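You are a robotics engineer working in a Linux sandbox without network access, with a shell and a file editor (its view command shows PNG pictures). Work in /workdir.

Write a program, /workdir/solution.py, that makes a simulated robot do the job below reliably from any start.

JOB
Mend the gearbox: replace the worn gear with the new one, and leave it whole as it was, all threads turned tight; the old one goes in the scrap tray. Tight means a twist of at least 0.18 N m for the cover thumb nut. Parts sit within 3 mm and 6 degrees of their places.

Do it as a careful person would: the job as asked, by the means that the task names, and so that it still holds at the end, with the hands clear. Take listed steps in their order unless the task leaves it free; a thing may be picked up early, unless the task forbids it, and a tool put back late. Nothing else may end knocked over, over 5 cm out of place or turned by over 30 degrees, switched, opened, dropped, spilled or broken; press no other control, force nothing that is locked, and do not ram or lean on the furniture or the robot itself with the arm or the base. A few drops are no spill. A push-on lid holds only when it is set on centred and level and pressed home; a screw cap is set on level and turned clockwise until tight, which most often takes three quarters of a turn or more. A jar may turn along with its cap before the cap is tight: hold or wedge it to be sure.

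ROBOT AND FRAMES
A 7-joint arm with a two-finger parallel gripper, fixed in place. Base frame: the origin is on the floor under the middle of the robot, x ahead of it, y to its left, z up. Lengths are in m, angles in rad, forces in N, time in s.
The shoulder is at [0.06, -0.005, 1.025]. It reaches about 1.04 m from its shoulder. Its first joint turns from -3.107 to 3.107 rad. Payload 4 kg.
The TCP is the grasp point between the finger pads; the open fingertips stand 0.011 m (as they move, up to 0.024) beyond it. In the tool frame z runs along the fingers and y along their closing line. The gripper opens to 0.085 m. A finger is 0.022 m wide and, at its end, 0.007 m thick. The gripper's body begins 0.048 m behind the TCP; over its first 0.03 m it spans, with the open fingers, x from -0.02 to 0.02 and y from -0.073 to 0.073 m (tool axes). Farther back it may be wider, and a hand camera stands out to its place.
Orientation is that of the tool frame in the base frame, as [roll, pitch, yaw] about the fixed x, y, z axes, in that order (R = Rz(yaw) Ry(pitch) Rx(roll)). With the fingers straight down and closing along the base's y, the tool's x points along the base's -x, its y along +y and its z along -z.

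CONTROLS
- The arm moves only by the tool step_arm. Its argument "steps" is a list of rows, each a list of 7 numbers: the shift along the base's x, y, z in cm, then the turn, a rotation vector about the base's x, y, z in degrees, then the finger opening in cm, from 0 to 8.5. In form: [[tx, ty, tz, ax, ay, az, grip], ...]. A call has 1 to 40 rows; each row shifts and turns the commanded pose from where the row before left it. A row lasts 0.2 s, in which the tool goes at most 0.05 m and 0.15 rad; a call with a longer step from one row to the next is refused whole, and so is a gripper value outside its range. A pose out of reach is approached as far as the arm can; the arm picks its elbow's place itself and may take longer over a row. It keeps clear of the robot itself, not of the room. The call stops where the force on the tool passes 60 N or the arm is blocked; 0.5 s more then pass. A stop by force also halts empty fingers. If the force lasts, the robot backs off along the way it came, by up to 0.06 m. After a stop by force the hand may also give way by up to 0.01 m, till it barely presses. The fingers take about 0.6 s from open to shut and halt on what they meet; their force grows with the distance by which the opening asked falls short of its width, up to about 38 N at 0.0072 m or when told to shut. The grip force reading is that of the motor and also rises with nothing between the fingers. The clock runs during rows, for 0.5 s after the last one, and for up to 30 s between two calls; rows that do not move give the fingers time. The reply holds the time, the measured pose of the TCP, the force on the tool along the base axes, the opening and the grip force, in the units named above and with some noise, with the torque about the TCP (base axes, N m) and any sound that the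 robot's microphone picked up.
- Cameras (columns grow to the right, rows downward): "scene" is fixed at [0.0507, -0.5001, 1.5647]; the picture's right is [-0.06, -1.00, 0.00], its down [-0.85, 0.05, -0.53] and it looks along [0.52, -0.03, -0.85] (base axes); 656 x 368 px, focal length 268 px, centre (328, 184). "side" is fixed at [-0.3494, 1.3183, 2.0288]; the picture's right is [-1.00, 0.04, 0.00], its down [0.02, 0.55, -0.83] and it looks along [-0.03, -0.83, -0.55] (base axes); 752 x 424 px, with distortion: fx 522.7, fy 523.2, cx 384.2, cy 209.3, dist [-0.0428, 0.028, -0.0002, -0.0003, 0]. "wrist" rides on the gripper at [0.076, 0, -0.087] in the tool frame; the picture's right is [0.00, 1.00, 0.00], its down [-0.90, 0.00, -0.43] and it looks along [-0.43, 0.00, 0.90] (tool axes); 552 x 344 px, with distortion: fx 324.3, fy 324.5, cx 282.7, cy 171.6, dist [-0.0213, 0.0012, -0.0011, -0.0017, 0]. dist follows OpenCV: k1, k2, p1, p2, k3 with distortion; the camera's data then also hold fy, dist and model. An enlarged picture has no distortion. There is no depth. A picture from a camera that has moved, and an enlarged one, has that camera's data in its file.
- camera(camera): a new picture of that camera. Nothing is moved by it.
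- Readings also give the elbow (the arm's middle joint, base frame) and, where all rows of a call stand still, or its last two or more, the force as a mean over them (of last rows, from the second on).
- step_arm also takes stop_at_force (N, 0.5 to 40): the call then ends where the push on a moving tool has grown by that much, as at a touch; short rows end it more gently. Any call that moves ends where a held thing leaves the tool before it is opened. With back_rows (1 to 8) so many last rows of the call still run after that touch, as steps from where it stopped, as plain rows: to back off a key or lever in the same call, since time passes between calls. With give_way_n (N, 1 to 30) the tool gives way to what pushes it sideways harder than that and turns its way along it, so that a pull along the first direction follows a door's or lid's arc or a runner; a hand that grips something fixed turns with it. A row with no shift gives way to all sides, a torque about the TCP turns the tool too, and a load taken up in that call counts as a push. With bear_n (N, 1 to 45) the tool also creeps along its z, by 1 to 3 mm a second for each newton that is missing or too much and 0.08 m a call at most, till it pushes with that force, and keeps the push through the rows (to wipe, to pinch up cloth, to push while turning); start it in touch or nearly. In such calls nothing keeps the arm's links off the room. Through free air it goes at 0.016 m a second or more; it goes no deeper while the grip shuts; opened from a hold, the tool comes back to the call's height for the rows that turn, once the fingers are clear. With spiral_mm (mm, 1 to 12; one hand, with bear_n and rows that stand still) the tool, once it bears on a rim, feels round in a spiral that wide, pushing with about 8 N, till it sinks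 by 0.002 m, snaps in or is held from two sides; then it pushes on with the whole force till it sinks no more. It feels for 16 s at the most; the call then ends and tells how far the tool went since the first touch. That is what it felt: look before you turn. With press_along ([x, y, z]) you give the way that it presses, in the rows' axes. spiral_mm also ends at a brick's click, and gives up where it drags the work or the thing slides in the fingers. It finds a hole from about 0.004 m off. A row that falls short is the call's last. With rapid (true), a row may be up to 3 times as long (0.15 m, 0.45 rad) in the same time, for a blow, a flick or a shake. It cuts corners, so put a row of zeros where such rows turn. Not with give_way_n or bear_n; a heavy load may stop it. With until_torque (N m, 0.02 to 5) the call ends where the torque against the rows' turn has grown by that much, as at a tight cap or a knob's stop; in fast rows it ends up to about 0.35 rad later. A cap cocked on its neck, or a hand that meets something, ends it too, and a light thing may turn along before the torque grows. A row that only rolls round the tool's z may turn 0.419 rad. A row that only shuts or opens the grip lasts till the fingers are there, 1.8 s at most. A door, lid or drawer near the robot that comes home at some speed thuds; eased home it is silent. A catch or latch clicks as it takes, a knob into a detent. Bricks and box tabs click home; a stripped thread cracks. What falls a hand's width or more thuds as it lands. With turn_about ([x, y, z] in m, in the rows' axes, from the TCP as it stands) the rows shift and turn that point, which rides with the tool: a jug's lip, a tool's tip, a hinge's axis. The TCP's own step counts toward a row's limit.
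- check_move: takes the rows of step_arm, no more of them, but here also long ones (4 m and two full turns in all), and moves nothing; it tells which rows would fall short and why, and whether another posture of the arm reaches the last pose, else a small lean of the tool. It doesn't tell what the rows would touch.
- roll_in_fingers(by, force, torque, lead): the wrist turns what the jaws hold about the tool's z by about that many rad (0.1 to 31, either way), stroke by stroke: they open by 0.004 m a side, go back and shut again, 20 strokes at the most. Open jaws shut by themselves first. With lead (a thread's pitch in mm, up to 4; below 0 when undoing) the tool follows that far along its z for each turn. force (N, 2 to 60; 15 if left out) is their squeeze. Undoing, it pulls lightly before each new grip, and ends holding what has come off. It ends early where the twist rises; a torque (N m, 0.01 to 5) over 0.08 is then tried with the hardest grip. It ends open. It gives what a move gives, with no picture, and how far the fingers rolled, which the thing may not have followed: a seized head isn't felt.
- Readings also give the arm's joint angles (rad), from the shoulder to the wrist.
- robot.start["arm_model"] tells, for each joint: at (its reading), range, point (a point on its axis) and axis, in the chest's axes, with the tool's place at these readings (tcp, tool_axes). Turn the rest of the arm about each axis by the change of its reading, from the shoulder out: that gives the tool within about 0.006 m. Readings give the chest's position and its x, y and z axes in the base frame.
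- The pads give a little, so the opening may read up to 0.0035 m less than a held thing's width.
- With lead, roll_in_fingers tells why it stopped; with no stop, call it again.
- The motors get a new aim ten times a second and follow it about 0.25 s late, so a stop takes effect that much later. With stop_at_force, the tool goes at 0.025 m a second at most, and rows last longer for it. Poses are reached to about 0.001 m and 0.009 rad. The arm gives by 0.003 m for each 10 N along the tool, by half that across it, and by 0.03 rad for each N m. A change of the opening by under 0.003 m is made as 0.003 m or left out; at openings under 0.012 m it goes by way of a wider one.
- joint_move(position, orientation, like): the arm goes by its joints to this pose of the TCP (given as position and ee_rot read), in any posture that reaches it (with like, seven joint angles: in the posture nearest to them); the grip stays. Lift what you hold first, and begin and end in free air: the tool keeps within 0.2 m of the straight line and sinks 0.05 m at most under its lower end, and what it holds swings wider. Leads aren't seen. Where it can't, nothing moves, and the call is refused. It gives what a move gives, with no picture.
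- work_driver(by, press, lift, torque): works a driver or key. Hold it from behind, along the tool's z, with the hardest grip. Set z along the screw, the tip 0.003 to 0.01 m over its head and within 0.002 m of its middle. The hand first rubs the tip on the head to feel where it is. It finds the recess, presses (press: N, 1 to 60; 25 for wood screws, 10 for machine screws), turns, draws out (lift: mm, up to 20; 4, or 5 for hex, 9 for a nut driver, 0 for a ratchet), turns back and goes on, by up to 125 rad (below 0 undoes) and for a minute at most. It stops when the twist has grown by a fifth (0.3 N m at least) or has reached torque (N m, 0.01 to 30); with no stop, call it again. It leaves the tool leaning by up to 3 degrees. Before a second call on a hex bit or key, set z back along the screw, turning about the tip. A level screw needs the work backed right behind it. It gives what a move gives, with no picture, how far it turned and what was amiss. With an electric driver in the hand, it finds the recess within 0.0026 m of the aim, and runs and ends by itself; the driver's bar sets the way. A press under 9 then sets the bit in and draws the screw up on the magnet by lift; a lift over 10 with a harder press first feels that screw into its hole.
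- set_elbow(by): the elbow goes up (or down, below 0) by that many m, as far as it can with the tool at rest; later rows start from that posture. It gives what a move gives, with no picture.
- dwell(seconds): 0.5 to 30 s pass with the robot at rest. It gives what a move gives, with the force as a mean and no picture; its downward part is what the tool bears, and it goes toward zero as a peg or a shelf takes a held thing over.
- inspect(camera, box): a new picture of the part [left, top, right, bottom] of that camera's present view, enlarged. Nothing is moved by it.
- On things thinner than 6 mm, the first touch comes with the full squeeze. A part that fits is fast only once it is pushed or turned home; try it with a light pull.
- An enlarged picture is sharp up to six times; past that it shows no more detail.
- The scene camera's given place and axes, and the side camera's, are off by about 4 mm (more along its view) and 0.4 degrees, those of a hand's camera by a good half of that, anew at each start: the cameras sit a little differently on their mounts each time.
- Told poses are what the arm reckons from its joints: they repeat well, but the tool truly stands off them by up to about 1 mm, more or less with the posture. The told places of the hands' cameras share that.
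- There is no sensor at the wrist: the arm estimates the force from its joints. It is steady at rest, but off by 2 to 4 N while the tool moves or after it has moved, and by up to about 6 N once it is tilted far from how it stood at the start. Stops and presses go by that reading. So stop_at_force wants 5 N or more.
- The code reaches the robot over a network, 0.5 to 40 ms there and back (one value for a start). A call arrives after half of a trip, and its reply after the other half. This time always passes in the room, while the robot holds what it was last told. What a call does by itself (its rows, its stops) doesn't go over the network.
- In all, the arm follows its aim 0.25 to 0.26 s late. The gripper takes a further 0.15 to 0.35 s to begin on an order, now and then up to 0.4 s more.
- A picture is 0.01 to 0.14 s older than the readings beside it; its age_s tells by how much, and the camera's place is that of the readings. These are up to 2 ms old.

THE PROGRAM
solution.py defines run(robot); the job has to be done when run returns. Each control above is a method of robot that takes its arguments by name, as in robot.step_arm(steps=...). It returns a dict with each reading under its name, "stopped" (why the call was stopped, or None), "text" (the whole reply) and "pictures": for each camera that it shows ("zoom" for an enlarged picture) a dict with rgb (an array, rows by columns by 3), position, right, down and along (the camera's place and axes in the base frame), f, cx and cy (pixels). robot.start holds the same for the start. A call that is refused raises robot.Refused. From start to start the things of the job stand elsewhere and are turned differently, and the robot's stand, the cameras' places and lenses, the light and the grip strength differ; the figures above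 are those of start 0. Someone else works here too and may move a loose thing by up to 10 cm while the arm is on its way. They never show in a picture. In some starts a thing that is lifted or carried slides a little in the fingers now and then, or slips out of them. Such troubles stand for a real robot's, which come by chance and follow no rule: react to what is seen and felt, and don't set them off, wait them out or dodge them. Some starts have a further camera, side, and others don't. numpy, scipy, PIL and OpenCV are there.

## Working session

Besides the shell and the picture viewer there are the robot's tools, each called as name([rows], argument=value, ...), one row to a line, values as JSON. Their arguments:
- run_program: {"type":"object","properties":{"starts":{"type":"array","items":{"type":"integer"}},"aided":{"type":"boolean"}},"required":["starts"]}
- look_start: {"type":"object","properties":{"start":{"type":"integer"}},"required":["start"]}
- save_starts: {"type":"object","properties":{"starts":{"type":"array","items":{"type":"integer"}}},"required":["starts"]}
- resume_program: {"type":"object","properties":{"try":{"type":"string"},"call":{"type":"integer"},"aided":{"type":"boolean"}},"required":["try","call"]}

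Start 0 reads:
clock: 0.0
position: [0.4259, -0.1544, 1.0954]
ee_rot: [-3.141, 0.0, -3.14]
contact_force: [0.0, 0.0, 0.0]
wrist_torque: [-0.01, 0.0, 0.0]
opening: 0.0851
finger_force: 0.0
joint angles: [0.093, 0.218, 0.637, 1.489, -0.129, 1.478, -2.595]
elbow: [0.155, 0.0019, 1.4351]
chest position: [-0.0002, 0.0001, 1.0248]
chest axes: [[1.0, 0.0002, 0.0], [-0.0002, 1.0, 0.0], [0.0, 0.0, 1.0]]
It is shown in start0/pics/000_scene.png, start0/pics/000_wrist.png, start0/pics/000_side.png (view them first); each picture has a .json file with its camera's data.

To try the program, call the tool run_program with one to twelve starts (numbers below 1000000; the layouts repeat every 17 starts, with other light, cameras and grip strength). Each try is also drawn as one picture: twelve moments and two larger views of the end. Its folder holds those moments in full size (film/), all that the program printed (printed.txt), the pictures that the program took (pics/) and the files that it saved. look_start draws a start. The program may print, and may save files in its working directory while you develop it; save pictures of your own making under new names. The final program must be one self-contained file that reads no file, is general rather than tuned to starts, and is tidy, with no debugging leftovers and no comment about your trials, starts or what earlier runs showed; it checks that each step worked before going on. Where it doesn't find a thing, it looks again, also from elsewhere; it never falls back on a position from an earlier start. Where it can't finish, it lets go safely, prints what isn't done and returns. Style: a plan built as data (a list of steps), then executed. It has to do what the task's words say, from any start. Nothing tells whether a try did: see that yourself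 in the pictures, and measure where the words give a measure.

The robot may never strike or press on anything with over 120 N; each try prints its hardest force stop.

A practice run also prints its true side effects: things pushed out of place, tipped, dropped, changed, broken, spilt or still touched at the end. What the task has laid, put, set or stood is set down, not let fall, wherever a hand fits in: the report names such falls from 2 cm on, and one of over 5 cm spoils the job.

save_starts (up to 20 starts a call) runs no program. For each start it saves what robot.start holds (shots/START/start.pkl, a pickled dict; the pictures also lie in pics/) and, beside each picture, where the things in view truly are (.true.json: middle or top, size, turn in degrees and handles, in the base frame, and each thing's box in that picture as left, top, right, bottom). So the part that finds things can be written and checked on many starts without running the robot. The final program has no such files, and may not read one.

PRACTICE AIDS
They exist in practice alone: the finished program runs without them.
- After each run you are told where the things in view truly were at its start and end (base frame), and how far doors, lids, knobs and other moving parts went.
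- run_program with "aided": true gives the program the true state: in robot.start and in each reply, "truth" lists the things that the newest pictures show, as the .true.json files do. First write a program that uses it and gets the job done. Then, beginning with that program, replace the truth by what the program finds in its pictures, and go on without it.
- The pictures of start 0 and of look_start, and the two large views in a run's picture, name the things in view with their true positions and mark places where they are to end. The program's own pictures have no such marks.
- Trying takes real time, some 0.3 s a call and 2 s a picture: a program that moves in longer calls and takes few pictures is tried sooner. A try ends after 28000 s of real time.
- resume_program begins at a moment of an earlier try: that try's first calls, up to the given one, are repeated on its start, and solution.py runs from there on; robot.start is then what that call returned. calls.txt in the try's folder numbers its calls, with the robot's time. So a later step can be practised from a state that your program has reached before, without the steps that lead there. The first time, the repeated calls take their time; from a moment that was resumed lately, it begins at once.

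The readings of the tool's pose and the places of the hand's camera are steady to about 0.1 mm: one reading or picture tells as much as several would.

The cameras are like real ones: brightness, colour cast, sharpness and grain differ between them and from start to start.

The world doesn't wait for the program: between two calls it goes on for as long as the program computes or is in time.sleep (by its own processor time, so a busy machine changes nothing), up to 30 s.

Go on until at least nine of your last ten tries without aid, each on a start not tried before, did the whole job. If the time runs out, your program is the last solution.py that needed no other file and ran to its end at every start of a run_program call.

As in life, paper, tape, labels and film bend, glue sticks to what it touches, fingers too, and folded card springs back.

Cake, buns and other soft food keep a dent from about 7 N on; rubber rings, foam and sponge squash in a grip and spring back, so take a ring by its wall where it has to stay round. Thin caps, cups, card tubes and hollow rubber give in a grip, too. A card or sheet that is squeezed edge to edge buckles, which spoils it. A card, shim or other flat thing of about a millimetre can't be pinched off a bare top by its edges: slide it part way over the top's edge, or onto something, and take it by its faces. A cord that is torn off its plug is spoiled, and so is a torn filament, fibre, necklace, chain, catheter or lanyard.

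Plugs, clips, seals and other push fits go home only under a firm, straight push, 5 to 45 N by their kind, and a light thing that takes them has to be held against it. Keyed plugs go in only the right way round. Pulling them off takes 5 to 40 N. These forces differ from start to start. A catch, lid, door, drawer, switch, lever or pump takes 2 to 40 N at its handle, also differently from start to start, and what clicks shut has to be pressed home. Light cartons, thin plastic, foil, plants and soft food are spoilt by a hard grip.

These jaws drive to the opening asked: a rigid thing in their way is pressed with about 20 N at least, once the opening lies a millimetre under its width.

```bash
cd /workdir; ls -laR . | head -50; for f in start0/pics/*.json; do echo $f; cat $f; echo; done; nproc; free -g; python3 -c "import sys, numpy, scipy, cv2; print(sys.version, numpy.__version__, scipy.__version__, cv2.__version__)"; pip list 2>/dev/null
```

```text
.:
total 16
drwxr-xr-x  4 agent agent 4096 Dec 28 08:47 .
drwxr-xr-x 22 root  root  4096 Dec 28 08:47 ..
drwxr-xr-x  2 agent agent 4096 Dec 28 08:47 pics
drwxr-xr-x  3 agent agent 4096 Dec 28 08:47 start0

./pics:
total 8
drwxr-xr-x 2 agent agent 4096 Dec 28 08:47 .
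drwxr-xr-x 4 agent agent 4096 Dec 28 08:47 ..

./start0:
total 12
drwxr-xr-x 3 agent agent 4096 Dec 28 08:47 .
drwxr-xr-x 4 agent agent 4096 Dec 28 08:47 ..
drwxr-xr-x 2 agent agent 4096 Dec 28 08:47 pics

./start0/pics:
total 1380
drwxr-xr-x 2 agent agent   4096 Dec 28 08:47 .
drwxr-xr-x 3 agent agent   4096 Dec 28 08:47 ..
-rw-r--r-- 1 agent agent    199 Jan  1  1970 000_scene.json
-rw-r--r-- 1 agent agent 491907 Jan  1  1970 000_scene.png
-rw-r--r-- 1 agent agent    277 Jan  1  1970 000_side.json
-rw-r--r-- 1 agent agent 597815 Jan  1  1970 000_side.png
-rw-r--r-- 1 agent agent    277 Jan  1  1970 000_wrist.json
-rw-r--r-- 1 agent agent 296229 Jan  1  1970 000_wrist.png
start0/pics/000_scene.json
{"position": [0.0507, -0.5001, 1.5647], "right": [-0.0585, -0.9983, 0.0], "down": [-0.8496, 0.0498, -0.525], "along": [0.5241, -0.0307, -0.8511], "f": 268.4, "cx": 328.0, "cy": 184.0, "age_s": 0.033}
start0/pics/000_side.json
{"position": [-0.3494, 1.3183, 2.0288], "right": [-0.9991, 0.0414, 0.0], "down": [0.0229, 0.5532, -0.8327], "along": [-0.0345, -0.832, -0.5537], "f": 522.7, "cx": 384.2, "cy": 209.3, "fy": 523.2, "dist": [-0.0428, 0.028, -0.0002, -0.0003, 0], "model": "radial", "age_s": 0.044}
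start0/pics/000_wrist.json
{"position": [0.3508, -0.1536, 1.1823], "right": [-0.0006, 1.0, -0.0011], "down": [0.9022, 0.001, 0.4312], "along": [0.4312, -0.0007, -0.9022], "f": 324.3, "cx": 282.7, "cy": 171.6, "fy": 324.5, "dist": [-0.0213, 0.0012, -0.0011, -0.0017, 0], "model": "radial", "age_s": 0.029}
2
               total        used        free      shared  buff/cache   available
Mem:               3           0           3           0           0           3
Swap:              0           0           0
3.13.15 (main, Aug  5 2026, 12:25:43) [GCC 15.3.0] 2.3.5 1.16.1 4.12.0
```

View /workdir/start0/pics/000_scene.png

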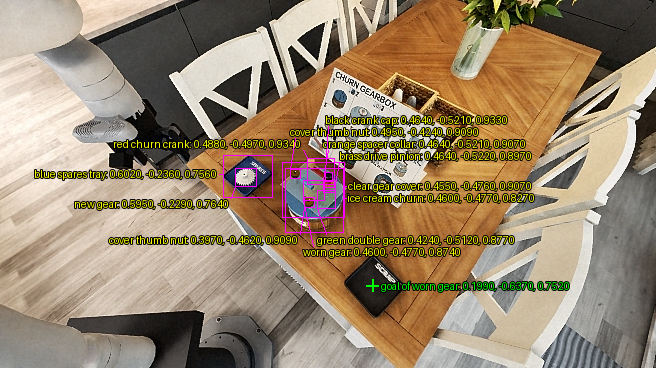

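View /workdir/start0/pics/000_wrist.png

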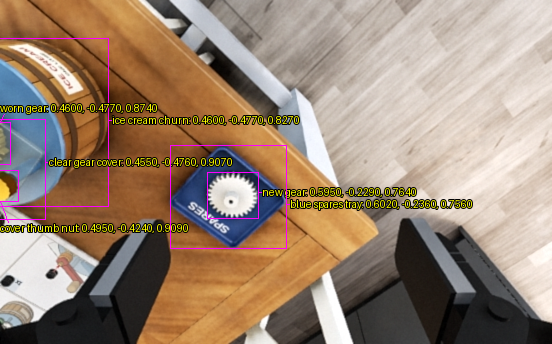

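View /workdir/start0/pics/000_side.png

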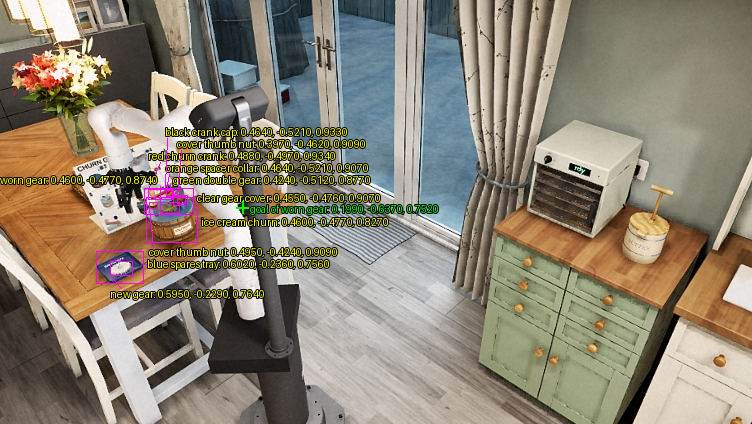

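save_starts(starts=[0,1,2,3,4,5,6,7,8,9,10,11,12,13,14,15,16])

```text
shots/0: start.pkl, pics/000_scene.true.json, pics/000_wrist.true.json, pics/000_side.true.json
shots/1: start.pkl, pics/000_scene.true.json, pics/000_wrist.true.json, pics/000_side.true.json
shots/2: start.pkl, pics/000_scene.true.json, pics/000_wrist.true.json, pics/000_side.true.json
shots/3: start.pkl, pics/000_scene.true.json, pics/000_wrist.true.json, pics/000_side.true.json
shots/4: start.pkl, pics/000_scene.true.json, pics/000_wrist.true.json, pics/000_side.true.json
shots/5: start.pkl, pics/000_scene.true.json, pics/000_wrist.true.json, pics/000_side.true.json
shots/6: start.pkl, pics/000_scene.true.json, pics/000_wrist.true.json, pics/000_side.true.json
shots/7: start.pkl, pics/000_scene.true.json, pics/000_wrist.true.json, pics/000_side.true.json
shots/8: start.pkl, pics/000_scene.true.json, pics/000_wrist.true.json, pics/000_side.true.json
shots/9: start.pkl, pics/000_scene.true.json, pics/000_wrist.true.json, pics/000_side.true.json
shots/10: start.pkl, pics/000_scene.true.json, pics/000_wrist.true.json, pics/000_side.true.json
shots/11: start.pkl, pics/000_scene.true.json, pics/000_wrist.true.json, pics/000_side.true.json
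shots/12: start.pkl, pics/000_scene.true.json, pics/000_wrist.true.json, pics/000_side.true.json
shots/13: start.pkl, pics/000_scene.true.json, pics/000_wrist.true.json, pics/000_side.true.json
shots/14: start.pkl, pics/000_scene.true.json, pics/000_wrist.true.json, pics/000_side.true.json
shots/15: start.pkl, pics/000_scene.true.json, pics/000_wrist.true.json, pics/000_side.true.json
shots/16: start.pkl, pics/000_scene.true.json, pics/000_wrist.true.json, pics/000_side.true.json
```

```bash
cd /workdir; ls shots/0 shots/0/pics; cat shots/0/pics/000_scene.true.json; echo; python3 -c "
import pickle
s=pickle.load(open('shots/0/start.pkl','rb'))
for k,v in s.items():
    if k=='pictures':
        for c,p in v.items(): print(c,{a:(b.shape if hasattr(b,'shape') and b.ndim>1 else b) for a,b in p.items()})
    else: print(k,':',v)
"
```

```text
shots/0:
pics
start.pkl

shots/0/pics:
000_scene.json
000_scene.png
000_scene.true.json
000_side.json
000_side.png
000_side.true.json
000_wrist.json
000_wrist.png
000_wrist.true.json
{"time_s": 0.0, "things": [{"name": "ice cream churn", "centre": [0.46, -0.477, 0.827], "size": [0.18, 0.18, 0.158], "yaw": -135.0, "tilt": 0, "foot_top_z": [0.748, 0.906], "box": [285, 168, 343, 232]}, {"name": "new gear", "centre": [0.595, -0.229, 0.764], "size": [0.074, 0.074, 0.024], "yaw": -134.0, "tilt": 0, "foot_top_z": [0.752, 0.776], "box": [235, 168, 256, 186]}, {"name": "green double gear", "centre": [0.424, -0.512, 0.877], "size": [0.054, 0.054, 0.031], "yaw": -135.0, "tilt": 0, "foot_top_z": [0.862, 0.893], "box": [317, 190, 335, 208]}, {"name": "brass drive pinion", "centre": [0.464, -0.522, 0.897], "size": [0.033, 0.033, 0.07], "yaw": -135.0, "tilt": 2, "foot_top_z": [0.862, 0.932], "box": [323, 184, 335, 192]}, {"name": "clear gear cover",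 "centre": [0.455, -0.476, 0.907], "size": [0.154, 0.12, 0.023], "yaw": -135.0, "tilt": 0, "foot_top_z": [0.896, 0.919], "box": [282, 162, 344, 217]}, {"name": "orange spacer collar", "centre": [0.464, -0.521, 0.907], "size": [0.03, 0.03, 0.012], "yaw": -135.0, "tilt": 0, "foot_top_z": [0.901, 0.913], "box": [323, 180, 334, 187]}, {"name": "red churn crank", "centre": [0.488, -0.497, 0.934], "size": [0.088, 0.022, 0.043], "yaw": -135.0, "tilt": 3, "foot_top_z": [0.91, 0.958], "box": [307, 158, 334, 184]}, {"name": "cover thumb nut", "centre": [0.495, -0.424, 0.909], "size": [0.027, 0.027, 0.016], "yaw": -135.0, "tilt": 0, "foot_top_z": [0.901, 0.917], "box": [290, 169, 300, 178]}, {"name": "cover thumb nut", "centre": [0.397, -0.462, 0.909], "size": [0.027, 0.027, 0.016], "yaw": -135.0, "tilt": 0, "foot_top_z": [0.901, 0.917], "box": [304, 197, 314, 207]}, {"name": "black crank cap", "centre": [0.464, -0.521, 0.933], "size": [0.021, 0.021, 0.016], "yaw": -135.0, "tilt": 2, "foot_top_z": [0.924, 0.941], "box": [325, 172, 332, 181]}, {"name": "worn gear", "centre": [0.46, -0.477, 0.874], "size": [0.074, 0.074, 0.024], "yaw": -135.0, "tilt": 0, "foot_top_z": [0.862, 0.886], "box": [303, 180, 324, 200]}, {"name": "icream scrap", "top": [0.199, -0.637, 0.752], "size": [0.124, 0.124], "yaw": -142.0}, {"name": "blue spares tray", "centre": [0.602, -0.236, 0.756], "size": [0.13, 0.13, 0.016], "yaw": -134.0, "tilt": 0, "foot_top_z": [0.748, 0.764], "box": [223, 155, 272, 197]}]}
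stopped : None
text : clock: 0.0
position: [0.4259, -0.1544, 1.0954]
ee_rot: [-3.141, 0.0, -3.14]
contact_force: [0.0, 0.0, 0.0]
wrist_torque: [-0.01, 0.0, 0.0]
opening: 0.0851
finger_force: 0.0
joint angles: [0.093, 0.218, 0.637, 1.489, -0.129, 1.478, -2.595]
elbow: [0.155, 0.0019, 1.4351]
chest position: [-0.0002, 0.0001, 1.0248]
chest axes: [[1.0, 0.0002, 0.0], [-0.0002, 1.0, 0.0], [0.0, 0.0, 1.0]]
clock : 0.0
position : [0.4259, -0.1544, 1.0954]
ee_rot : [-3.141, 0.0, -3.14]
contact_force : [0.0, 0.0, 0.0]
wrist_torque : [-0.01, 0.0, 0.0]
opening : 0.0851
finger_force : 0.0
joint angles : [0.093, 0.218, 0.637, 1.489, -0.129, 1.478, -2.595]
elbow : [0.155, 0.0019, 1.4351]
chest position : [-0.0002, 0.0001, 1.0248]
chest axes : [[1.0, 0.0002, 0.0], [-0.0002, 1.0, 0.0], [0.0, 0.0, 1.0]]
scene {'position': array([ 0.0507, -0.5001,  1.5647]), 'right': array([-0.0585, -0.9983,  0.    ]), 'down': array([-0.8496,  0.0498, -0.525 ]), 'along': array([ 0.5241, -0.0307, -0.8511]), 'f': 268.4, 'cx': 328.0, 'cy': 184.0, 'age_s': 0.033, 'rgb': (368, 656, 3)}
wrist {'position': array([ 0.3508, -0.1536,  1.1823]), 'right': array([-6.0e-04,  1.0e+00, -1.1e-03]), 'down': array([0.9022, 0.001 , 0.4312]), 'along': array([ 4.312e-01, -7.000e-04, -9.022e-01]), 'f': 324.3, 'cx': 282.7, 'cy': 171.6, 'fy': 324.5, 'dist': array([-0.0213,  0.0012, -0.0011, -0.0017,  0.    ]), 'model': 'radial', 'age_s': 0.029, 'rgb': (344, 552, 3)}
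side {'position': array([-0.3494,  1.3183,  2.0288]), 'right': array([-0.9991,  0.0414,  0.    ]), 'down': array([ 0.0229,  0.5532, -0.8327]), 'along': array([-0.0345, -0.832 , -0.5537]), 'f': 522.7, 'cx': 384.2, 'cy': 209.3, 'fy': 523.2, 'dist': array([-0.0428,  0.028 , -0.0002, -0.0003,  0.    ]), 'model': 'radial', 'age_s': 0.044, 'rgb': (424, 752, 3)}
arm_model : {'at': [0.09268, 0.21817, 0.63757, 1.48789, -0.1295, 1.47864, -2.5953], 'range': [[-3.05433, 3.05433], [-2.19911, 2.19911], [-3.05433, 3.05433], [0.03491, 2.53073], [-3.05433, 3.05433], [-2.04204, 2.04204], [-3.05433, 3.05433]], 'point': [[0.06, 0.0, -0.1284], [0.0605, -0.0054, 0.0], [0.1064, -0.0075, 0.2054], [0.155, 0.0022, 0.41], [0.3356, -0.1001, 0.3899], [0.4259, -0.1546, 0.3801], [0.4259, -0.1545, 0.2126]], 'axis': [[0.0, 0.0, 1.0], [-0.0925, 0.9957, 0.0], [-0.2155, -0.02, -0.9763], [0.5043, 0.8539, -0.1288], [-0.8512, 0.5166, 0.0925], [0.5188, 0.8549, -0.0002], [0.0005, -0.0001, 1.0]], 'slides': [False, False, False, False, False, False, False], 'tcp': [0.4258, -0.1545, 0.0706], 'tool_axes': [[-1.0, -0.0008, 0.0005], [-0.0008, 1.0, 0.0001], [-0.0005, 0.0001, -1.0]]}
```

```bash
cd /workdir; python3 -c "
import json,pickle,numpy as np
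for s in range(17):
    st=pickle.load(open(f'shots/{s}/start.pkl','rb'))
    print('== start',s,st['position'],st['ee_rot'],st['chest position'], list(st['pictures']), st['pictures']['scene']['position'], st['pictures']['scene']['along'],st['pictures']['scene']['f'],st['pictures']['scene']['rgb'].shape,st['pictures']['wrist']['f'],st['pictures']['wrist']['rgb'].shape)
    seen={}
    t=json.load(open(f'shots/{s}/pics/000_scene.true.json'))['things']
    for x in t:
        print('   ',x['name'],x.get('centre',x.get('top')),x['size'],x['yaw'],x.get('tilt'),x.get('foot_top_z'))
"
```

```text
== start 0 [0.4259, -0.1544, 1.0954] [-3.141, 0.0, -3.14] [-0.0002, 0.0001, 1.0248] ['scene', 'wrist', 'side'] [ 0.0507 -0.5001  1.5647] [ 0.5241 -0.0307 -0.8511] 268.4 (368, 656, 3) 324.3 (344, 552, 3)
    ice cream churn [0.46, -0.477, 0.827] [0.18, 0.18, 0.158] -135.0 0 [0.748, 0.906]
    new gear [0.595, -0.229, 0.764] [0.074, 0.074, 0.024] -134.0 0 [0.752, 0.776]
    green double gear [0.424, -0.512, 0.877] [0.054, 0.054, 0.031] -135.0 0 [0.862, 0.893]
    brass drive pinion [0.464, -0.522, 0.897] [0.033, 0.033, 0.07] -135.0 2 [0.862, 0.932]
    clear gear cover [0.455, -0.476, 0.907] [0.154, 0.12, 0.023] -135.0 0 [0.896, 0.919]
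    orange spacer collar [0.464, -0.521, 0.907] [0.03, 0.03, 0.012] -135.0 0 [0.901, 0.913]
    red churn crank [0.488, -0.497, 0.934] [0.088, 0.022, 0.043] -135.0 3 [0.91, 0.958]
    cover thumb nut [0.495, -0.424, 0.909] [0.027, 0.027, 0.016] -135.0 0 [0.901, 0.917]
    cover thumb nut [0.397, -0.462, 0.909] [0.027, 0.027, 0.016] -135.0 0 [0.901, 0.917]
    black crank cap [0.464, -0.521, 0.933] [0.021, 0.021, 0.016] -135.0 2 [0.924, 0.941]
    worn gear [0.46, -0.477, 0.874] [0.074, 0.074, 0.024] -135.0 0 [0.862, 0.886]
    icream scrap [0.199, -0.637, 0.752] [0.124, 0.124] -142.0 None None
    blue spares tray [0.602, -0.236, 0.756] [0.13, 0.13, 0.016] -134.0 0 [0.748, 0.764]
== start 1 [0.0551, -0.372, 1.0987] [3.14, 0.0, -3.14] [-0.0, 0.0001, 1.0249] ['scene', 'wrist', 'side'] [ 0.3995 -0.6495  1.4046] [-0.3767  0.4451 -0.8124] 242.5 (368, 656, 3) 324.3 (344, 552, 3)
    ice cream churn [0.495, -0.441, 0.827] [0.18, 0.18, 0.158] -135.0 0 [0.748, 0.906]
    new gear [0.651, -0.173, 0.764] [0.074, 0.074, 0.024] -132.0 0 [0.752, 0.776]
    green double gear [0.46, -0.477, 0.877] [0.054, 0.054, 0.031] -135.0 0 [0.862, 0.893]
    brass drive pinion [0.499, -0.486, 0.897] [0.033, 0.033, 0.07] -135.0 2 [0.862, 0.932]
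    clear gear cover [0.49, -0.44, 0.907] [0.154, 0.12, 0.023] -135.0 0 [0.896, 0.919]
    orange spacer collar [0.499, -0.486, 0.907] [0.03, 0.03, 0.012] -135.0 0 [0.901, 0.913]
    red churn crank [0.523, -0.462, 0.934] [0.088, 0.022, 0.043] -135.0 3 [0.91, 0.958]
    cover thumb nut [0.53, -0.389, 0.909] [0.027, 0.027, 0.016] -135.0 0 [0.901, 0.917]
    cover thumb nut [0.433, -0.427, 0.909] [0.027, 0.027, 0.016] -135.0 0 [0.901, 0.917]
    black crank cap [0.5, -0.486, 0.933] [0.021, 0.021, 0.016] -135.0 2 [0.924, 0.941]
    worn gear [0.495, -0.441, 0.874] [0.074, 0.074, 0.024] -135.0 0 [0.862, 0.886]
    icream scrap [0.269, -0.591, 0.752] [0.124, 0.124] -136.0 None None
== start 2 [0.4337, -0.1868, 1.1047] [-3.141, 0.0, 3.14] [-0.0, 0.0, 1.0246] ['scene', 'wrist', 'side'] [ 0.3999 -0.4996  1.5645] [-0.0756  0.3164 -0.9456] 259.1 (368, 656, 3) 324.3 (344, 552, 3)
    ice cream churn [0.424, -0.512, 0.827] [0.18, 0.18, 0.158] -135.0 0 [0.748, 0.906]
    new gear [0.556, -0.27, 0.764] [0.074, 0.074, 0.024] -148.0 0 [0.752, 0.776]
    green double gear [0.389, -0.547, 0.877] [0.054, 0.054, 0.031] -135.0 0 [0.862, 0.893]
    brass drive pinion [0.428, -0.557, 0.897] [0.033, 0.033, 0.07] -135.0 2 [0.862, 0.932]
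    clear gear cover [0.419, -0.511, 0.907] [0.154, 0.12, 0.023] -135.0 0 [0.896, 0.919]
    orange spacer collar [0.429, -0.557, 0.907] [0.03, 0.03, 0.012] -135.0 0 [0.901, 0.913]
    red churn crank [0.453, -0.533, 0.934] [0.088, 0.022, 0.043] -135.0 3 [0.91, 0.958]
    cover thumb nut [0.46, -0.46, 0.909] [0.027, 0.027, 0.016] -135.0 0 [0.901, 0.917]
    cover thumb nut [0.362, -0.498, 0.909] [0.027, 0.027, 0.016] -135.0 0 [0.901, 0.917]
    black crank cap [0.429, -0.556, 0.933] [0.021, 0.021, 0.016] -135.0 2 [0.924, 0.941]
    worn gear [0.424, -0.512, 0.874] [0.074, 0.074, 0.024] -135.0 0 [0.862, 0.886]
    icream scrap [0.131, -0.686, 0.752] [0.124, 0.124] -139.0 None None
    blue spares tray [0.561, -0.278, 0.756] [0.13, 0.13, 0.016] -148.0 0 [0.748, 0.764]
== start 3 [0.0338, -0.3747, 1.142] [3.142, 0.0, -3.141] [0.0001, 0.0001, 1.0246] ['scene', 'wrist', 'side'] [ 0.3995 -0.4998  1.4046] [-0.4562  0.1927 -0.8688] 197.3 (368, 656, 3) 324.3 (344, 552, 3)
    ice cream churn [0.424, -0.512, 0.827] [0.18, 0.18, 0.158] -135.0 0 [0.748, 0.906]
    new gear [0.603, -0.226, 0.764] [0.074, 0.074, 0.024] -129.0 0 [0.752, 0.776]
    green double gear [0.389, -0.547, 0.877] [0.054, 0.054, 0.031] -135.0 0 [0.862, 0.893]
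    brass drive pinion [0.428, -0.557, 0.897] [0.033, 0.033, 0.07] -135.0 2 [0.862, 0.932]
    clear gear cover [0.419, -0.511, 0.907] [0.154, 0.12, 0.023] -135.0 0 [0.896, 0.919]
    orange spacer collar [0.429, -0.557, 0.907] [0.03, 0.03, 0.012] -135.0 0 [0.901, 0.913]
    red churn crank [0.453, -0.533, 0.934] [0.088, 0.022, 0.043] -135.0 3 [0.91, 0.958]
    cover thumb nut [0.46, -0.46, 0.909] [0.027, 0.027, 0.016] -135.0 0 [0.901, 0.917]
    cover thumb nut [0.362, -0.498, 0.909] [0.027, 0.027, 0.016] -135.0 0 [0.901, 0.917]
    black crank cap [0.429, -0.556, 0.933] [0.021, 0.021, 0.016] -135.0 2 [0.924, 0.941]
    worn gear [0.424, -0.512, 0.874] [0.074, 0.074, 0.024] -135.0 0 [0.862, 0.886]
    icream scrap [0.183, -0.657, 0.752] [0.124, 0.124] -152.0 None None
== start 4 [0.2418, -0.3908, 1.0899] [3.142, 0.002, -3.141] [-0.0, -0.0, 1.0248] ['scene', 'wrist', 'side'] [ 0.3994 -0.4997  1.5646] [-0.4765  0.2134 -0.8529] 240.7 (368, 656, 3) 324.3 (344, 552, 3)
    ice cream churn [0.354, -0.441, 0.827] [0.18, 0.18, 0.158] -135.0 0 [0.748, 0.906]
    new gear [0.492, -0.19, 0.764] [0.074, 0.074, 0.024] -132.0 0 [0.752, 0.776]
    green double gear [0.318, -0.477, 0.877] [0.054, 0.054, 0.031] -135.0 0 [0.862, 0.893]
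    brass drive pinion [0.357, -0.486, 0.897] [0.033, 0.033, 0.07] -135.0 2 [0.862, 0.932]
    clear gear cover [0.349, -0.44, 0.907] [0.154, 0.12, 0.023] -135.0 0 [0.896, 0.919]
    orange spacer collar [0.358, -0.486, 0.907] [0.03, 0.03, 0.012] -135.0 0 [0.901, 0.913]
    red churn crank [0.382, -0.462, 0.934] [0.088, 0.022, 0.043] -135.0 3 [0.91, 0.958]
    cover thumb nut [0.389, -0.389, 0.909] [0.027, 0.027, 0.016] -135.0 0 [0.901, 0.917]
    cover thumb nut [0.291, -0.427, 0.909] [0.027, 0.027, 0.016] -135.0 0 [0.901, 0.917]
    black crank cap [0.358, -0.486, 0.933] [0.021, 0.021, 0.016] -135.0 2 [0.924, 0.941]
    worn gear [0.354, -0.441, 0.874] [0.074, 0.074, 0.024] -135.0 0 [0.862, 0.886]
    icream scrap [0.123, -0.587, 0.752] [0.124, 0.124] -134.0 None None
    scrap tray [0.123, -0.587, 0.756] [0.13, 0.13, 0.016] -134.0 0 [0.748, 0.764]
== start 5 [0.125, -0.3549, 1.1125] [3.14, 0.002, 3.141] [-0.0002, -0.0, 1.0248] ['scene', 'wrist', 'side'] [ 0.0502 -0.4995  1.4046] [ 0.1798  0.3603 -0.9154] 257.7 (368, 656, 3) 324.3 (344, 552, 3)
    ice cream churn [0.53, -0.477, 0.827] [0.18, 0.18, 0.158] -135.0 0 [0.748, 0.906]
    new gear [0.661, -0.219, 0.764] [0.074, 0.074, 0.024] -133.0 0 [0.752, 0.776]
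    green double gear [0.495, -0.512, 0.877] [0.054, 0.054, 0.031] -135.0 0 [0.862, 0.893]
    brass drive pinion [0.534, -0.522, 0.897] [0.033, 0.033, 0.07] -135.0 2 [0.862, 0.932]
    clear gear cover [0.525, -0.476, 0.907] [0.154, 0.12, 0.023] -135.0 0 [0.896, 0.919]
    orange spacer collar [0.535, -0.521, 0.907] [0.03, 0.03, 0.012] -135.0 0 [0.901, 0.913]
    red churn crank [0.559, -0.497, 0.934] [0.088, 0.022, 0.043] -135.0 3 [0.91, 0.958]
    cover thumb nut [0.566, -0.424, 0.909] [0.027, 0.027, 0.016] -135.0 0 [0.901, 0.917]
    cover thumb nut [0.468, -0.462, 0.909] [0.027, 0.027, 0.016] -135.0 0 [0.901, 0.917]
    black crank cap [0.535, -0.521, 0.933] [0.021, 0.021, 0.016] -135.0 2 [0.924, 0.941]
    worn gear [0.53, -0.477, 0.874] [0.074, 0.074, 0.024] -135.0 0 [0.862, 0.886]
    icream scrap [0.272, -0.64, 0.752] [0.124, 0.124] -139.0 None None
== start 6 [0.2462, -0.2856, 1.1931] [-3.14, 0.002, -3.138] [-0.0002, -0.0, 1.0248] ['scene', 'wrist', 'side'] [ 0.2202 -0.6493  1.4047] [ 0.1728  0.5452 -0.8203] 197.3 (368, 656, 3) 324.3 (344, 552, 3)
    ice cream churn [0.424, -0.441, 0.827] [0.18, 0.18, 0.158] -135.0 0 [0.748, 0.906]
    new gear [0.586, -0.175, 0.764] [0.074, 0.074, 0.024] -137.0 0 [0.752, 0.776]
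    green double gear [0.389, -0.477, 0.877] [0.054, 0.054, 0.031] -135.0 0 [0.862, 0.893]
    brass drive pinion [0.428, -0.486, 0.897] [0.033, 0.033, 0.07] -135.0 2 [0.862, 0.932]
    clear gear cover [0.419, -0.44, 0.907] [0.154, 0.12, 0.023] -135.0 0 [0.896, 0.919]
    orange spacer collar [0.429, -0.486, 0.907] [0.03, 0.03, 0.012] -135.0 0 [0.901, 0.913]
    red churn crank [0.453, -0.462, 0.934] [0.088, 0.022, 0.043] -135.0 3 [0.91, 0.958]
    cover thumb nut [0.46, -0.389, 0.909] [0.027, 0.027, 0.016] -135.0 0 [0.901, 0.917]
    cover thumb nut [0.362, -0.427, 0.909] [0.027, 0.027, 0.016] -135.0 0 [0.901, 0.917]
    black crank cap [0.429, -0.486, 0.933] [0.021, 0.021, 0.016] -135.0 2 [0.924, 0.941]
    worn gear [0.424, -0.441, 0.874] [0.074, 0.074, 0.024] -135.0 0 [0.862, 0.886]
    icream scrap [0.159, -0.597, 0.752] [0.124, 0.124] -125.0 None None
== start 7 [0.3533, -0.1309, 1.1842] [-3.141, -0.002, -3.14] [0.0001, -0.0, 1.0251] ['scene', 'wrist', 'side'] [ 0.0508 -0.4997  1.4048] [ 0.6228  0.2225 -0.75  ] 236.7 (368, 656, 3) 324.3 (344, 552, 3)
    ice cream churn [0.53, -0.406, 0.827] [0.18, 0.18, 0.158] -135.0 0 [0.748, 0.906]
    new gear [0.663, -0.149, 0.764] [0.074, 0.074, 0.024] -147.0 0 [0.752, 0.776]
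    green double gear [0.495, -0.441, 0.877] [0.054, 0.054, 0.031] -135.0 0 [0.862, 0.893]
    brass drive pinion [0.534, -0.451, 0.897] [0.033, 0.033, 0.07] -135.0 2 [0.862, 0.932]
    clear gear cover [0.525, -0.405, 0.907] [0.154, 0.12, 0.023] -135.0 0 [0.896, 0.919]
    orange spacer collar [0.535, -0.45, 0.907] [0.03, 0.03, 0.012] -135.0 0 [0.901, 0.913]
    red churn crank [0.559, -0.427, 0.934] [0.088, 0.022, 0.043] -135.0 3 [0.91, 0.958]
    cover thumb nut [0.566, -0.353, 0.909] [0.027, 0.027, 0.016] -135.0 0 [0.901, 0.917]
    cover thumb nut [0.468, -0.392, 0.909] [0.027, 0.027, 0.016] -135.0 0 [0.901, 0.917]
    black crank cap [0.535, -0.45, 0.933] [0.021, 0.021, 0.016] -135.0 2 [0.924, 0.941]
    worn gear [0.53, -0.406, 0.874] [0.074, 0.074, 0.024] -135.0 0 [0.862, 0.886]
    icream scrap [0.254, -0.587, 0.752] [0.124, 0.124] -118.0 None None
== start 8 [0.2655, -0.2669, 1.1654] [-3.142, 0.0, -3.142] [0.0001, 0.0001, 1.0248] ['scene', 'wrist', 'side'] [ 0.3997 -0.5001  1.5645] [-0.2703 -0.0851 -0.959 ] 239.1 (368, 656, 3) 324.3 (344, 552, 3)
    ice cream churn [0.354, -0.441, 0.827] [0.18, 0.18, 0.158] -135.0 0 [0.748, 0.906]
    new gear [0.505, -0.174, 0.764] [0.074, 0.074, 0.024] -152.0 0 [0.752, 0.776]
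    green double gear [0.318, -0.477, 0.877] [0.054, 0.054, 0.031] -135.0 0 [0.862, 0.893]
    brass drive pinion [0.357, -0.486, 0.897] [0.033, 0.033, 0.07] -135.0 2 [0.862, 0.932]
    clear gear cover [0.349, -0.441, 0.907] [0.154, 0.12, 0.023] -135.0 0 [0.896, 0.919]
    orange spacer collar [0.358, -0.486, 0.907] [0.03, 0.03, 0.012] -135.0 0 [0.901, 0.913]
    red churn crank [0.382, -0.462, 0.934] [0.088, 0.022, 0.043] -135.0 3 [0.91, 0.958]
    cover thumb nut [0.389, -0.389, 0.909] [0.027, 0.027, 0.016] -135.0 0 [0.901, 0.917]
    cover thumb nut [0.291, -0.427, 0.909] [0.027, 0.027, 0.016] -135.0 0 [0.901, 0.917]
    black crank cap [0.358, -0.486, 0.933] [0.021, 0.021, 0.016] -135.0 2 [0.924, 0.941]
    worn gear [0.354, -0.441, 0.874] [0.074, 0.074, 0.024] -135.0 0 [0.862, 0.886]
    icream scrap [0.102, -0.611, 0.752] [0.124, 0.124] -138.0 None None
== start 9 [0.1966, -0.3207, 1.1136] [-3.141, 0.0, -3.141] [-0.0, -0.0002, 1.025] ['scene', 'wrist', 'side'] [ 0.0502 -0.4996  1.5645] [ 0.1686  0.3285 -0.9293] 249.0 (368, 656, 3) 324.3 (344, 552, 3)
    ice cream churn [0.53, -0.406, 0.827] [0.18, 0.18, 0.158] -135.0 0 [0.748, 0.906]
    new gear [0.675, -0.136, 0.764] [0.074, 0.074, 0.024] -133.0 0 [0.752, 0.776]
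    green double gear [0.495, -0.441, 0.877] [0.054, 0.054, 0.031] -135.0 0 [0.862, 0.893]
    brass drive pinion [0.534, -0.451, 0.897] [0.033, 0.033, 0.07] -135.0 2 [0.862, 0.932]
    clear gear cover [0.525, -0.405, 0.907] [0.154, 0.12, 0.023] -135.0 0 [0.896, 0.919]
    orange spacer collar [0.535, -0.45, 0.907] [0.03, 0.03, 0.012] -135.0 0 [0.901, 0.913]
    red churn crank [0.559, -0.427, 0.934] [0.088, 0.022, 0.043] -135.0 3 [0.91, 0.958]
    cover thumb nut [0.566, -0.353, 0.909] [0.027, 0.027, 0.016] -135.0 0 [0.901, 0.917]
    cover thumb nut [0.468, -0.392, 0.909] [0.027, 0.027, 0.016] -135.0 0 [0.901, 0.917]
    black crank cap [0.535, -0.45, 0.933] [0.021, 0.021, 0.016] -135.0 2 [0.924, 0.941]
    worn gear [0.53, -0.406, 0.874] [0.074, 0.074, 0.024] -135.0 0 [0.862, 0.886]
    icream scrap [0.24, -0.57, 0.752] [0.124, 0.124] -128.0 None None
    scrap tray [0.24, -0.57, 0.756] [0.13, 0.13, 0.016] -128.0 0 [0.748, 0.764]
== start 10 [0.1058, -0.3612, 1.1889] [-3.141, 0.0, -3.142] [-0.0, 0.0002, 1.0248] ['scene', 'wrist', 'side'] [ 0.3999 -0.6493  1.5647] [-0.1469  0.5747 -0.805 ] 236.2 (368, 656, 3) 324.3 (344, 552, 3)
    ice cream churn [0.46, -0.335, 0.827] [0.18, 0.18, 0.158] -135.0 0 [0.748, 0.906]
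    new gear [0.631, -0.048, 0.764] [0.074, 0.074, 0.024] -134.0 0 [0.752, 0.776]
    green double gear [0.424, -0.37, 0.877] [0.054, 0.054, 0.031] -135.0 0 [0.862, 0.893]
    brass drive pinion [0.463, -0.38, 0.897] [0.033, 0.033, 0.07] -135.0 2 [0.862, 0.932]
    clear gear cover [0.455, -0.334, 0.907] [0.154, 0.12, 0.023] -135.0 0 [0.896, 0.919]
    orange spacer collar [0.464, -0.38, 0.907] [0.03, 0.03, 0.012] -135.0 0 [0.901, 0.913]
    red churn crank [0.488, -0.356, 0.934] [0.088, 0.022, 0.043] -135.0 3 [0.91, 0.958]
    cover thumb nut [0.495, -0.283, 0.909] [0.027, 0.027, 0.016] -135.0 0 [0.901, 0.917]
    cover thumb nut [0.397, -0.321, 0.909] [0.027, 0.027, 0.016] -135.0 0 [0.901, 0.917]
    black crank cap [0.464, -0.38, 0.933] [0.021, 0.021, 0.016] -135.0 2 [0.924, 0.941]
    worn gear [0.46, -0.335, 0.874] [0.074, 0.074, 0.024] -135.0 0 [0.862, 0.886]
    icream scrap [0.166, -0.509, 0.752] [0.124, 0.124] -149.0 None None
== start 11 [0.4273, -0.1699, 1.1067] [3.141, 0.0, -3.14] [0.0, 0.0001, 1.0248] ['scene', 'wrist', 'side'] [ 0.2203 -0.4997  1.5645] [ 0.2067  0.2608 -0.943 ] 254.0 (368, 656, 3) 324.3 (344, 552, 3)
    ice cream churn [0.46, -0.477, 0.827] [0.18, 0.18, 0.158] -135.0 0 [0.748, 0.906]
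    new gear [0.603, -0.214, 0.764] [0.074, 0.074, 0.024] -122.0 0 [0.752, 0.776]
    green double gear [0.424, -0.512, 0.877] [0.054, 0.054, 0.031] -135.0 0 [0.862, 0.893]
    brass drive pinion [0.464, -0.522, 0.897] [0.033, 0.033, 0.07] -135.0 2 [0.862, 0.932]
    clear gear cover [0.455, -0.476, 0.907] [0.154, 0.12, 0.023] -135.0 0 [0.896, 0.919]
    orange spacer collar [0.464, -0.521, 0.907] [0.03, 0.03, 0.012] -135.0 0 [0.901, 0.913]
    red churn crank [0.488, -0.497, 0.934] [0.088, 0.022, 0.043] -135.0 3 [0.91, 0.958]
    cover thumb nut [0.495, -0.424, 0.909] [0.027, 0.027, 0.016] -135.0 0 [0.901, 0.917]
    cover thumb nut [0.397, -0.462, 0.909] [0.027, 0.027, 0.016] -135.0 0 [0.901, 0.917]
    black crank cap [0.464, -0.521, 0.933] [0.021, 0.021, 0.016] -135.0 2 [0.924, 0.941]
    worn gear [0.46, -0.477, 0.874] [0.074, 0.074, 0.024] -135.0 0 [0.862, 0.886]
    icream scrap [0.183, -0.645, 0.752] [0.124, 0.124] -146.0 None None
    blue spares tray [0.612, -0.22, 0.756] [0.13, 0.13, 0.016] -122.0 0 [0.748, 0.764]
== start 12 [0.3667, -0.084, 1.1863] [-3.142, 0.0, -3.142] [-0.0001, 0.0, 1.0248] ['scene', 'wrist', 'side'] [ 0.2198 -0.6494  1.5647] [-0.1227  0.5011 -0.8567] 266.3 (368, 656, 3) 324.3 (344, 552, 3)
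    ice cream churn [0.424, -0.371, 0.827] [0.18, 0.18, 0.158] -135.0 0 [0.748, 0.906]
    new gear [0.583, -0.117, 0.764] [0.074, 0.074, 0.024] -137.0 0 [0.752, 0.776]
    green double gear [0.389, -0.406, 0.877] [0.054, 0.054, 0.031] -135.0 0 [0.862, 0.893]
    brass drive pinion [0.428, -0.416, 0.897] [0.033, 0.033, 0.07] -135.0 2 [0.862, 0.932]
    clear gear cover [0.419, -0.37, 0.907] [0.154, 0.12, 0.023] -135.0 0 [0.896, 0.919]
    orange spacer collar [0.429, -0.415, 0.907] [0.03, 0.03, 0.012] -135.0 0 [0.901, 0.913]
    red churn crank [0.453, -0.391, 0.934] [0.088, 0.022, 0.043] -135.0 3 [0.91, 0.958]
    cover thumb nut [0.46, -0.318, 0.909] [0.027, 0.027, 0.016] -135.0 0 [0.901, 0.917]
    cover thumb nut [0.362, -0.356, 0.909] [0.027, 0.027, 0.016] -135.0 0 [0.901, 0.917]
    black crank cap [0.429, -0.415, 0.933] [0.021, 0.021, 0.016] -135.0 2 [0.924, 0.941]
    worn gear [0.424, -0.371, 0.874] [0.074, 0.074, 0.024] -135.0 0 [0.862, 0.886]
    icream scrap [0.167, -0.528, 0.752] [0.124, 0.124] -148.0 None None
== start 13 [0.015, -0.3761, 1.1213] [3.14, 0.0, 3.14] [0.0, -0.0001, 1.0248] ['scene', 'wrist', 'side'] [ 0.0503 -0.5     1.4045] [ 0.2484 -0.002  -0.9686] 283.0 (368, 656, 3) 324.3 (344, 552, 3)
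    ice cream churn [0.389, -0.477, 0.827] [0.18, 0.18, 0.158] -135.0 0 [0.748, 0.906]
    new gear [0.55, -0.2, 0.764] [0.074, 0.074, 0.024] -115.0 0 [0.752, 0.776]
    green double gear [0.354, -0.512, 0.877] [0.054, 0.054, 0.031] -135.0 0 [0.862, 0.893]
    brass drive pinion [0.393, -0.522, 0.897] [0.033, 0.033, 0.07] -135.0 2 [0.862, 0.932]
    clear gear cover [0.384, -0.476, 0.907] [0.154, 0.12, 0.023] -135.0 0 [0.896, 0.919]
    orange spacer collar [0.393, -0.521, 0.907] [0.03, 0.03, 0.012] -135.0 0 [0.901, 0.913]
    red churn crank [0.417, -0.497, 0.934] [0.088, 0.022, 0.043] -135.0 3 [0.91, 0.958]
    cover thumb nut [0.424, -0.424, 0.909] [0.027, 0.027, 0.016] -135.0 0 [0.901, 0.917]
    cover thumb nut [0.327, -0.462, 0.909] [0.027, 0.027, 0.016] -135.0 0 [0.901, 0.917]
    black crank cap [0.394, -0.521, 0.933] [0.021, 0.021, 0.016] -135.0 2 [0.924, 0.941]
    worn gear [0.389, -0.477, 0.874] [0.074, 0.074, 0.024] -135.0 0 [0.862, 0.886]
    icream scrap [0.143, -0.623, 0.752] [0.124, 0.124] -128.0 None None
== start 14 [0.0483, -0.3735, 1.1107] [3.141, 0.001, -3.14] [-0.0, -0.0001, 1.025] ['scene', 'wrist', 'side'] [ 0.2202 -0.6496  1.4045] [ 0.21    0.3194 -0.9241] 197.3 (368, 656, 3) 324.3 (344, 552, 3)
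    ice cream churn [0.389, -0.547, 0.827] [0.18, 0.18, 0.158] -135.0 0 [0.748, 0.906]
    new gear [0.555, -0.261, 0.764] [0.074, 0.074, 0.024] -144.0 0 [0.752, 0.776]
    green double gear [0.354, -0.583, 0.877] [0.054, 0.054, 0.031] -135.0 0 [0.862, 0.893]
    brass drive pinion [0.393, -0.592, 0.897] [0.033, 0.033, 0.07] -135.0 2 [0.862, 0.932]
    clear gear cover [0.384, -0.547, 0.907] [0.154, 0.12, 0.023] -135.0 0 [0.896, 0.919]
    orange spacer collar [0.393, -0.592, 0.907] [0.03, 0.03, 0.012] -135.0 0 [0.901, 0.913]
    red churn crank [0.417, -0.568, 0.934] [0.088, 0.022, 0.043] -135.0 3 [0.91, 0.958]
    cover thumb nut [0.424, -0.495, 0.909] [0.027, 0.027, 0.016] -135.0 0 [0.901, 0.917]
    cover thumb nut [0.327, -0.533, 0.909] [0.027, 0.027, 0.016] -135.0 0 [0.901, 0.917]
    black crank cap [0.394, -0.592, 0.933] [0.021, 0.021, 0.016] -135.0 2 [0.924, 0.941]
    worn gear [0.389, -0.547, 0.874] [0.074, 0.074, 0.024] -135.0 0 [0.862, 0.886]
    icream scrap [0.119, -0.707, 0.752] [0.124, 0.124] -109.0 None None
== start 15 [0.3844, -0.2962, 1.1187] [3.14, 0.0, -3.141] [-0.0001, -0.0001, 1.0248] ['scene', 'wrist', 'side'] [ 0.2203 -0.6494  1.4047] [ 0.1931  0.5066 -0.8403] 246.6 (368, 656, 3) 324.3 (344, 552, 3)
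    ice cream churn [0.424, -0.441, 0.827] [0.18, 0.18, 0.158] -135.0 0 [0.748, 0.906]
    new gear [0.591, -0.178, 0.764] [0.074, 0.074, 0.024] -133.0 0 [0.752, 0.776]
    green double gear [0.389, -0.477, 0.877] [0.054, 0.054, 0.031] -135.0 0 [0.862, 0.893]
    brass drive pinion [0.428, -0.486, 0.897] [0.033, 0.033, 0.07] -135.0 2 [0.862, 0.932]
    clear gear cover [0.419, -0.441, 0.907] [0.154, 0.12, 0.023] -135.0 0 [0.896, 0.919]
    orange spacer collar [0.429, -0.486, 0.907] [0.03, 0.03, 0.012] -135.0 0 [0.901, 0.913]
    red churn crank [0.453, -0.462, 0.934] [0.088, 0.022, 0.043] -135.0 3 [0.91, 0.958]
    cover thumb nut [0.46, -0.389, 0.909] [0.027, 0.027, 0.016] -135.0 0 [0.901, 0.917]
    cover thumb nut [0.362, -0.427, 0.909] [0.027, 0.027, 0.016] -135.0 0 [0.901, 0.917]
    black crank cap [0.429, -0.486, 0.933] [0.021, 0.021, 0.016] -135.0 2 [0.924, 0.941]
    worn gear [0.424, -0.441, 0.874] [0.074, 0.074, 0.024] -135.0 0 [0.862, 0.886]
    icream scrap [0.191, -0.575, 0.752] [0.124, 0.124] -137.0 None None
    blue spares tray [0.598, -0.184, 0.756] [0.13, 0.13, 0.016] -133.0 0 [0.748, 0.764]
== start 16 [0.3767, -0.0152, 1.1594] [-3.141, 0.002, 3.142] [0.0001, 0.0001, 1.0247] ['scene', 'wrist', 'side'] [ 0.05   -0.6493  1.5646] [ 0.0018  0.5952 -0.8036] 208.8 (368, 656, 3) 324.3 (344, 552, 3)
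    ice cream churn [0.495, -0.441, 0.827] [0.18, 0.18, 0.158] -135.0 0 [0.748, 0.906]
    new gear [0.63, -0.204, 0.764] [0.074, 0.074, 0.024] -129.0 0 [0.752, 0.776]
    green double gear [0.46, -0.477, 0.877] [0.054, 0.054, 0.031] -135.0 0 [0.862, 0.893]
    brass drive pinion [0.499, -0.486, 0.897] [0.033, 0.033, 0.07] -135.0 2 [0.862, 0.932]
    clear gear cover [0.49, -0.44, 0.907] [0.154, 0.12, 0.023] -135.0 0 [0.896, 0.919]
    orange spacer collar [0.499, -0.486, 0.907] [0.03, 0.03, 0.012] -135.0 0 [0.901, 0.913]
    red churn crank [0.523, -0.462, 0.934] [0.088, 0.022, 0.043] -135.0 3 [0.91, 0.958]
    cover thumb nut [0.53, -0.389, 0.909] [0.027, 0.027, 0.016] -135.0 0 [0.901, 0.917]
    cover thumb nut [0.433, -0.427, 0.909] [0.027, 0.027, 0.016] -135.0 0 [0.901, 0.917]
    black crank cap [0.5, -0.486, 0.933] [0.021, 0.021, 0.016] -135.0 2 [0.924, 0.941]
    worn gear [0.495, -0.441, 0.874] [0.074, 0.074, 0.024] -135.0 0 [0.862, 0.886]
    icream scrap [0.209, -0.603, 0.752] [0.124, 0.124] -139.0 None None
```

```bash
cd /workdir; mkdir -p view; python3 -c "
import cv2,numpy as np
ims=[cv2.imread(f'shots/{s}/pics/000_scene.png') for s in range(17)]
print([i.shape for i in ims])
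ims=[cv2.resize(i,(656,368)) for i in ims]+[np.zeros((368,656,3),np.uint8)]
for k in range(3):
    cv2.imwrite(f'view/sc{k}.png',np.vstack([np.hstack(ims[k*6+r*2:k*6+r*2+2]) for r in range(3)]))
"
```

```text
[(368, 656, 3), (368, 656, 3), (368, 656, 3), (368, 656, 3), (368, 656, 3), (368, 656, 3), (368, 656, 3), (368, 656, 3), (368, 656, 3), (368, 656, 3), (368, 656, 3), (368, 656, 3), (368, 656, 3), (368, 656, 3), (368, 656, 3), (368, 656, 3), (368, 656, 3)]
```

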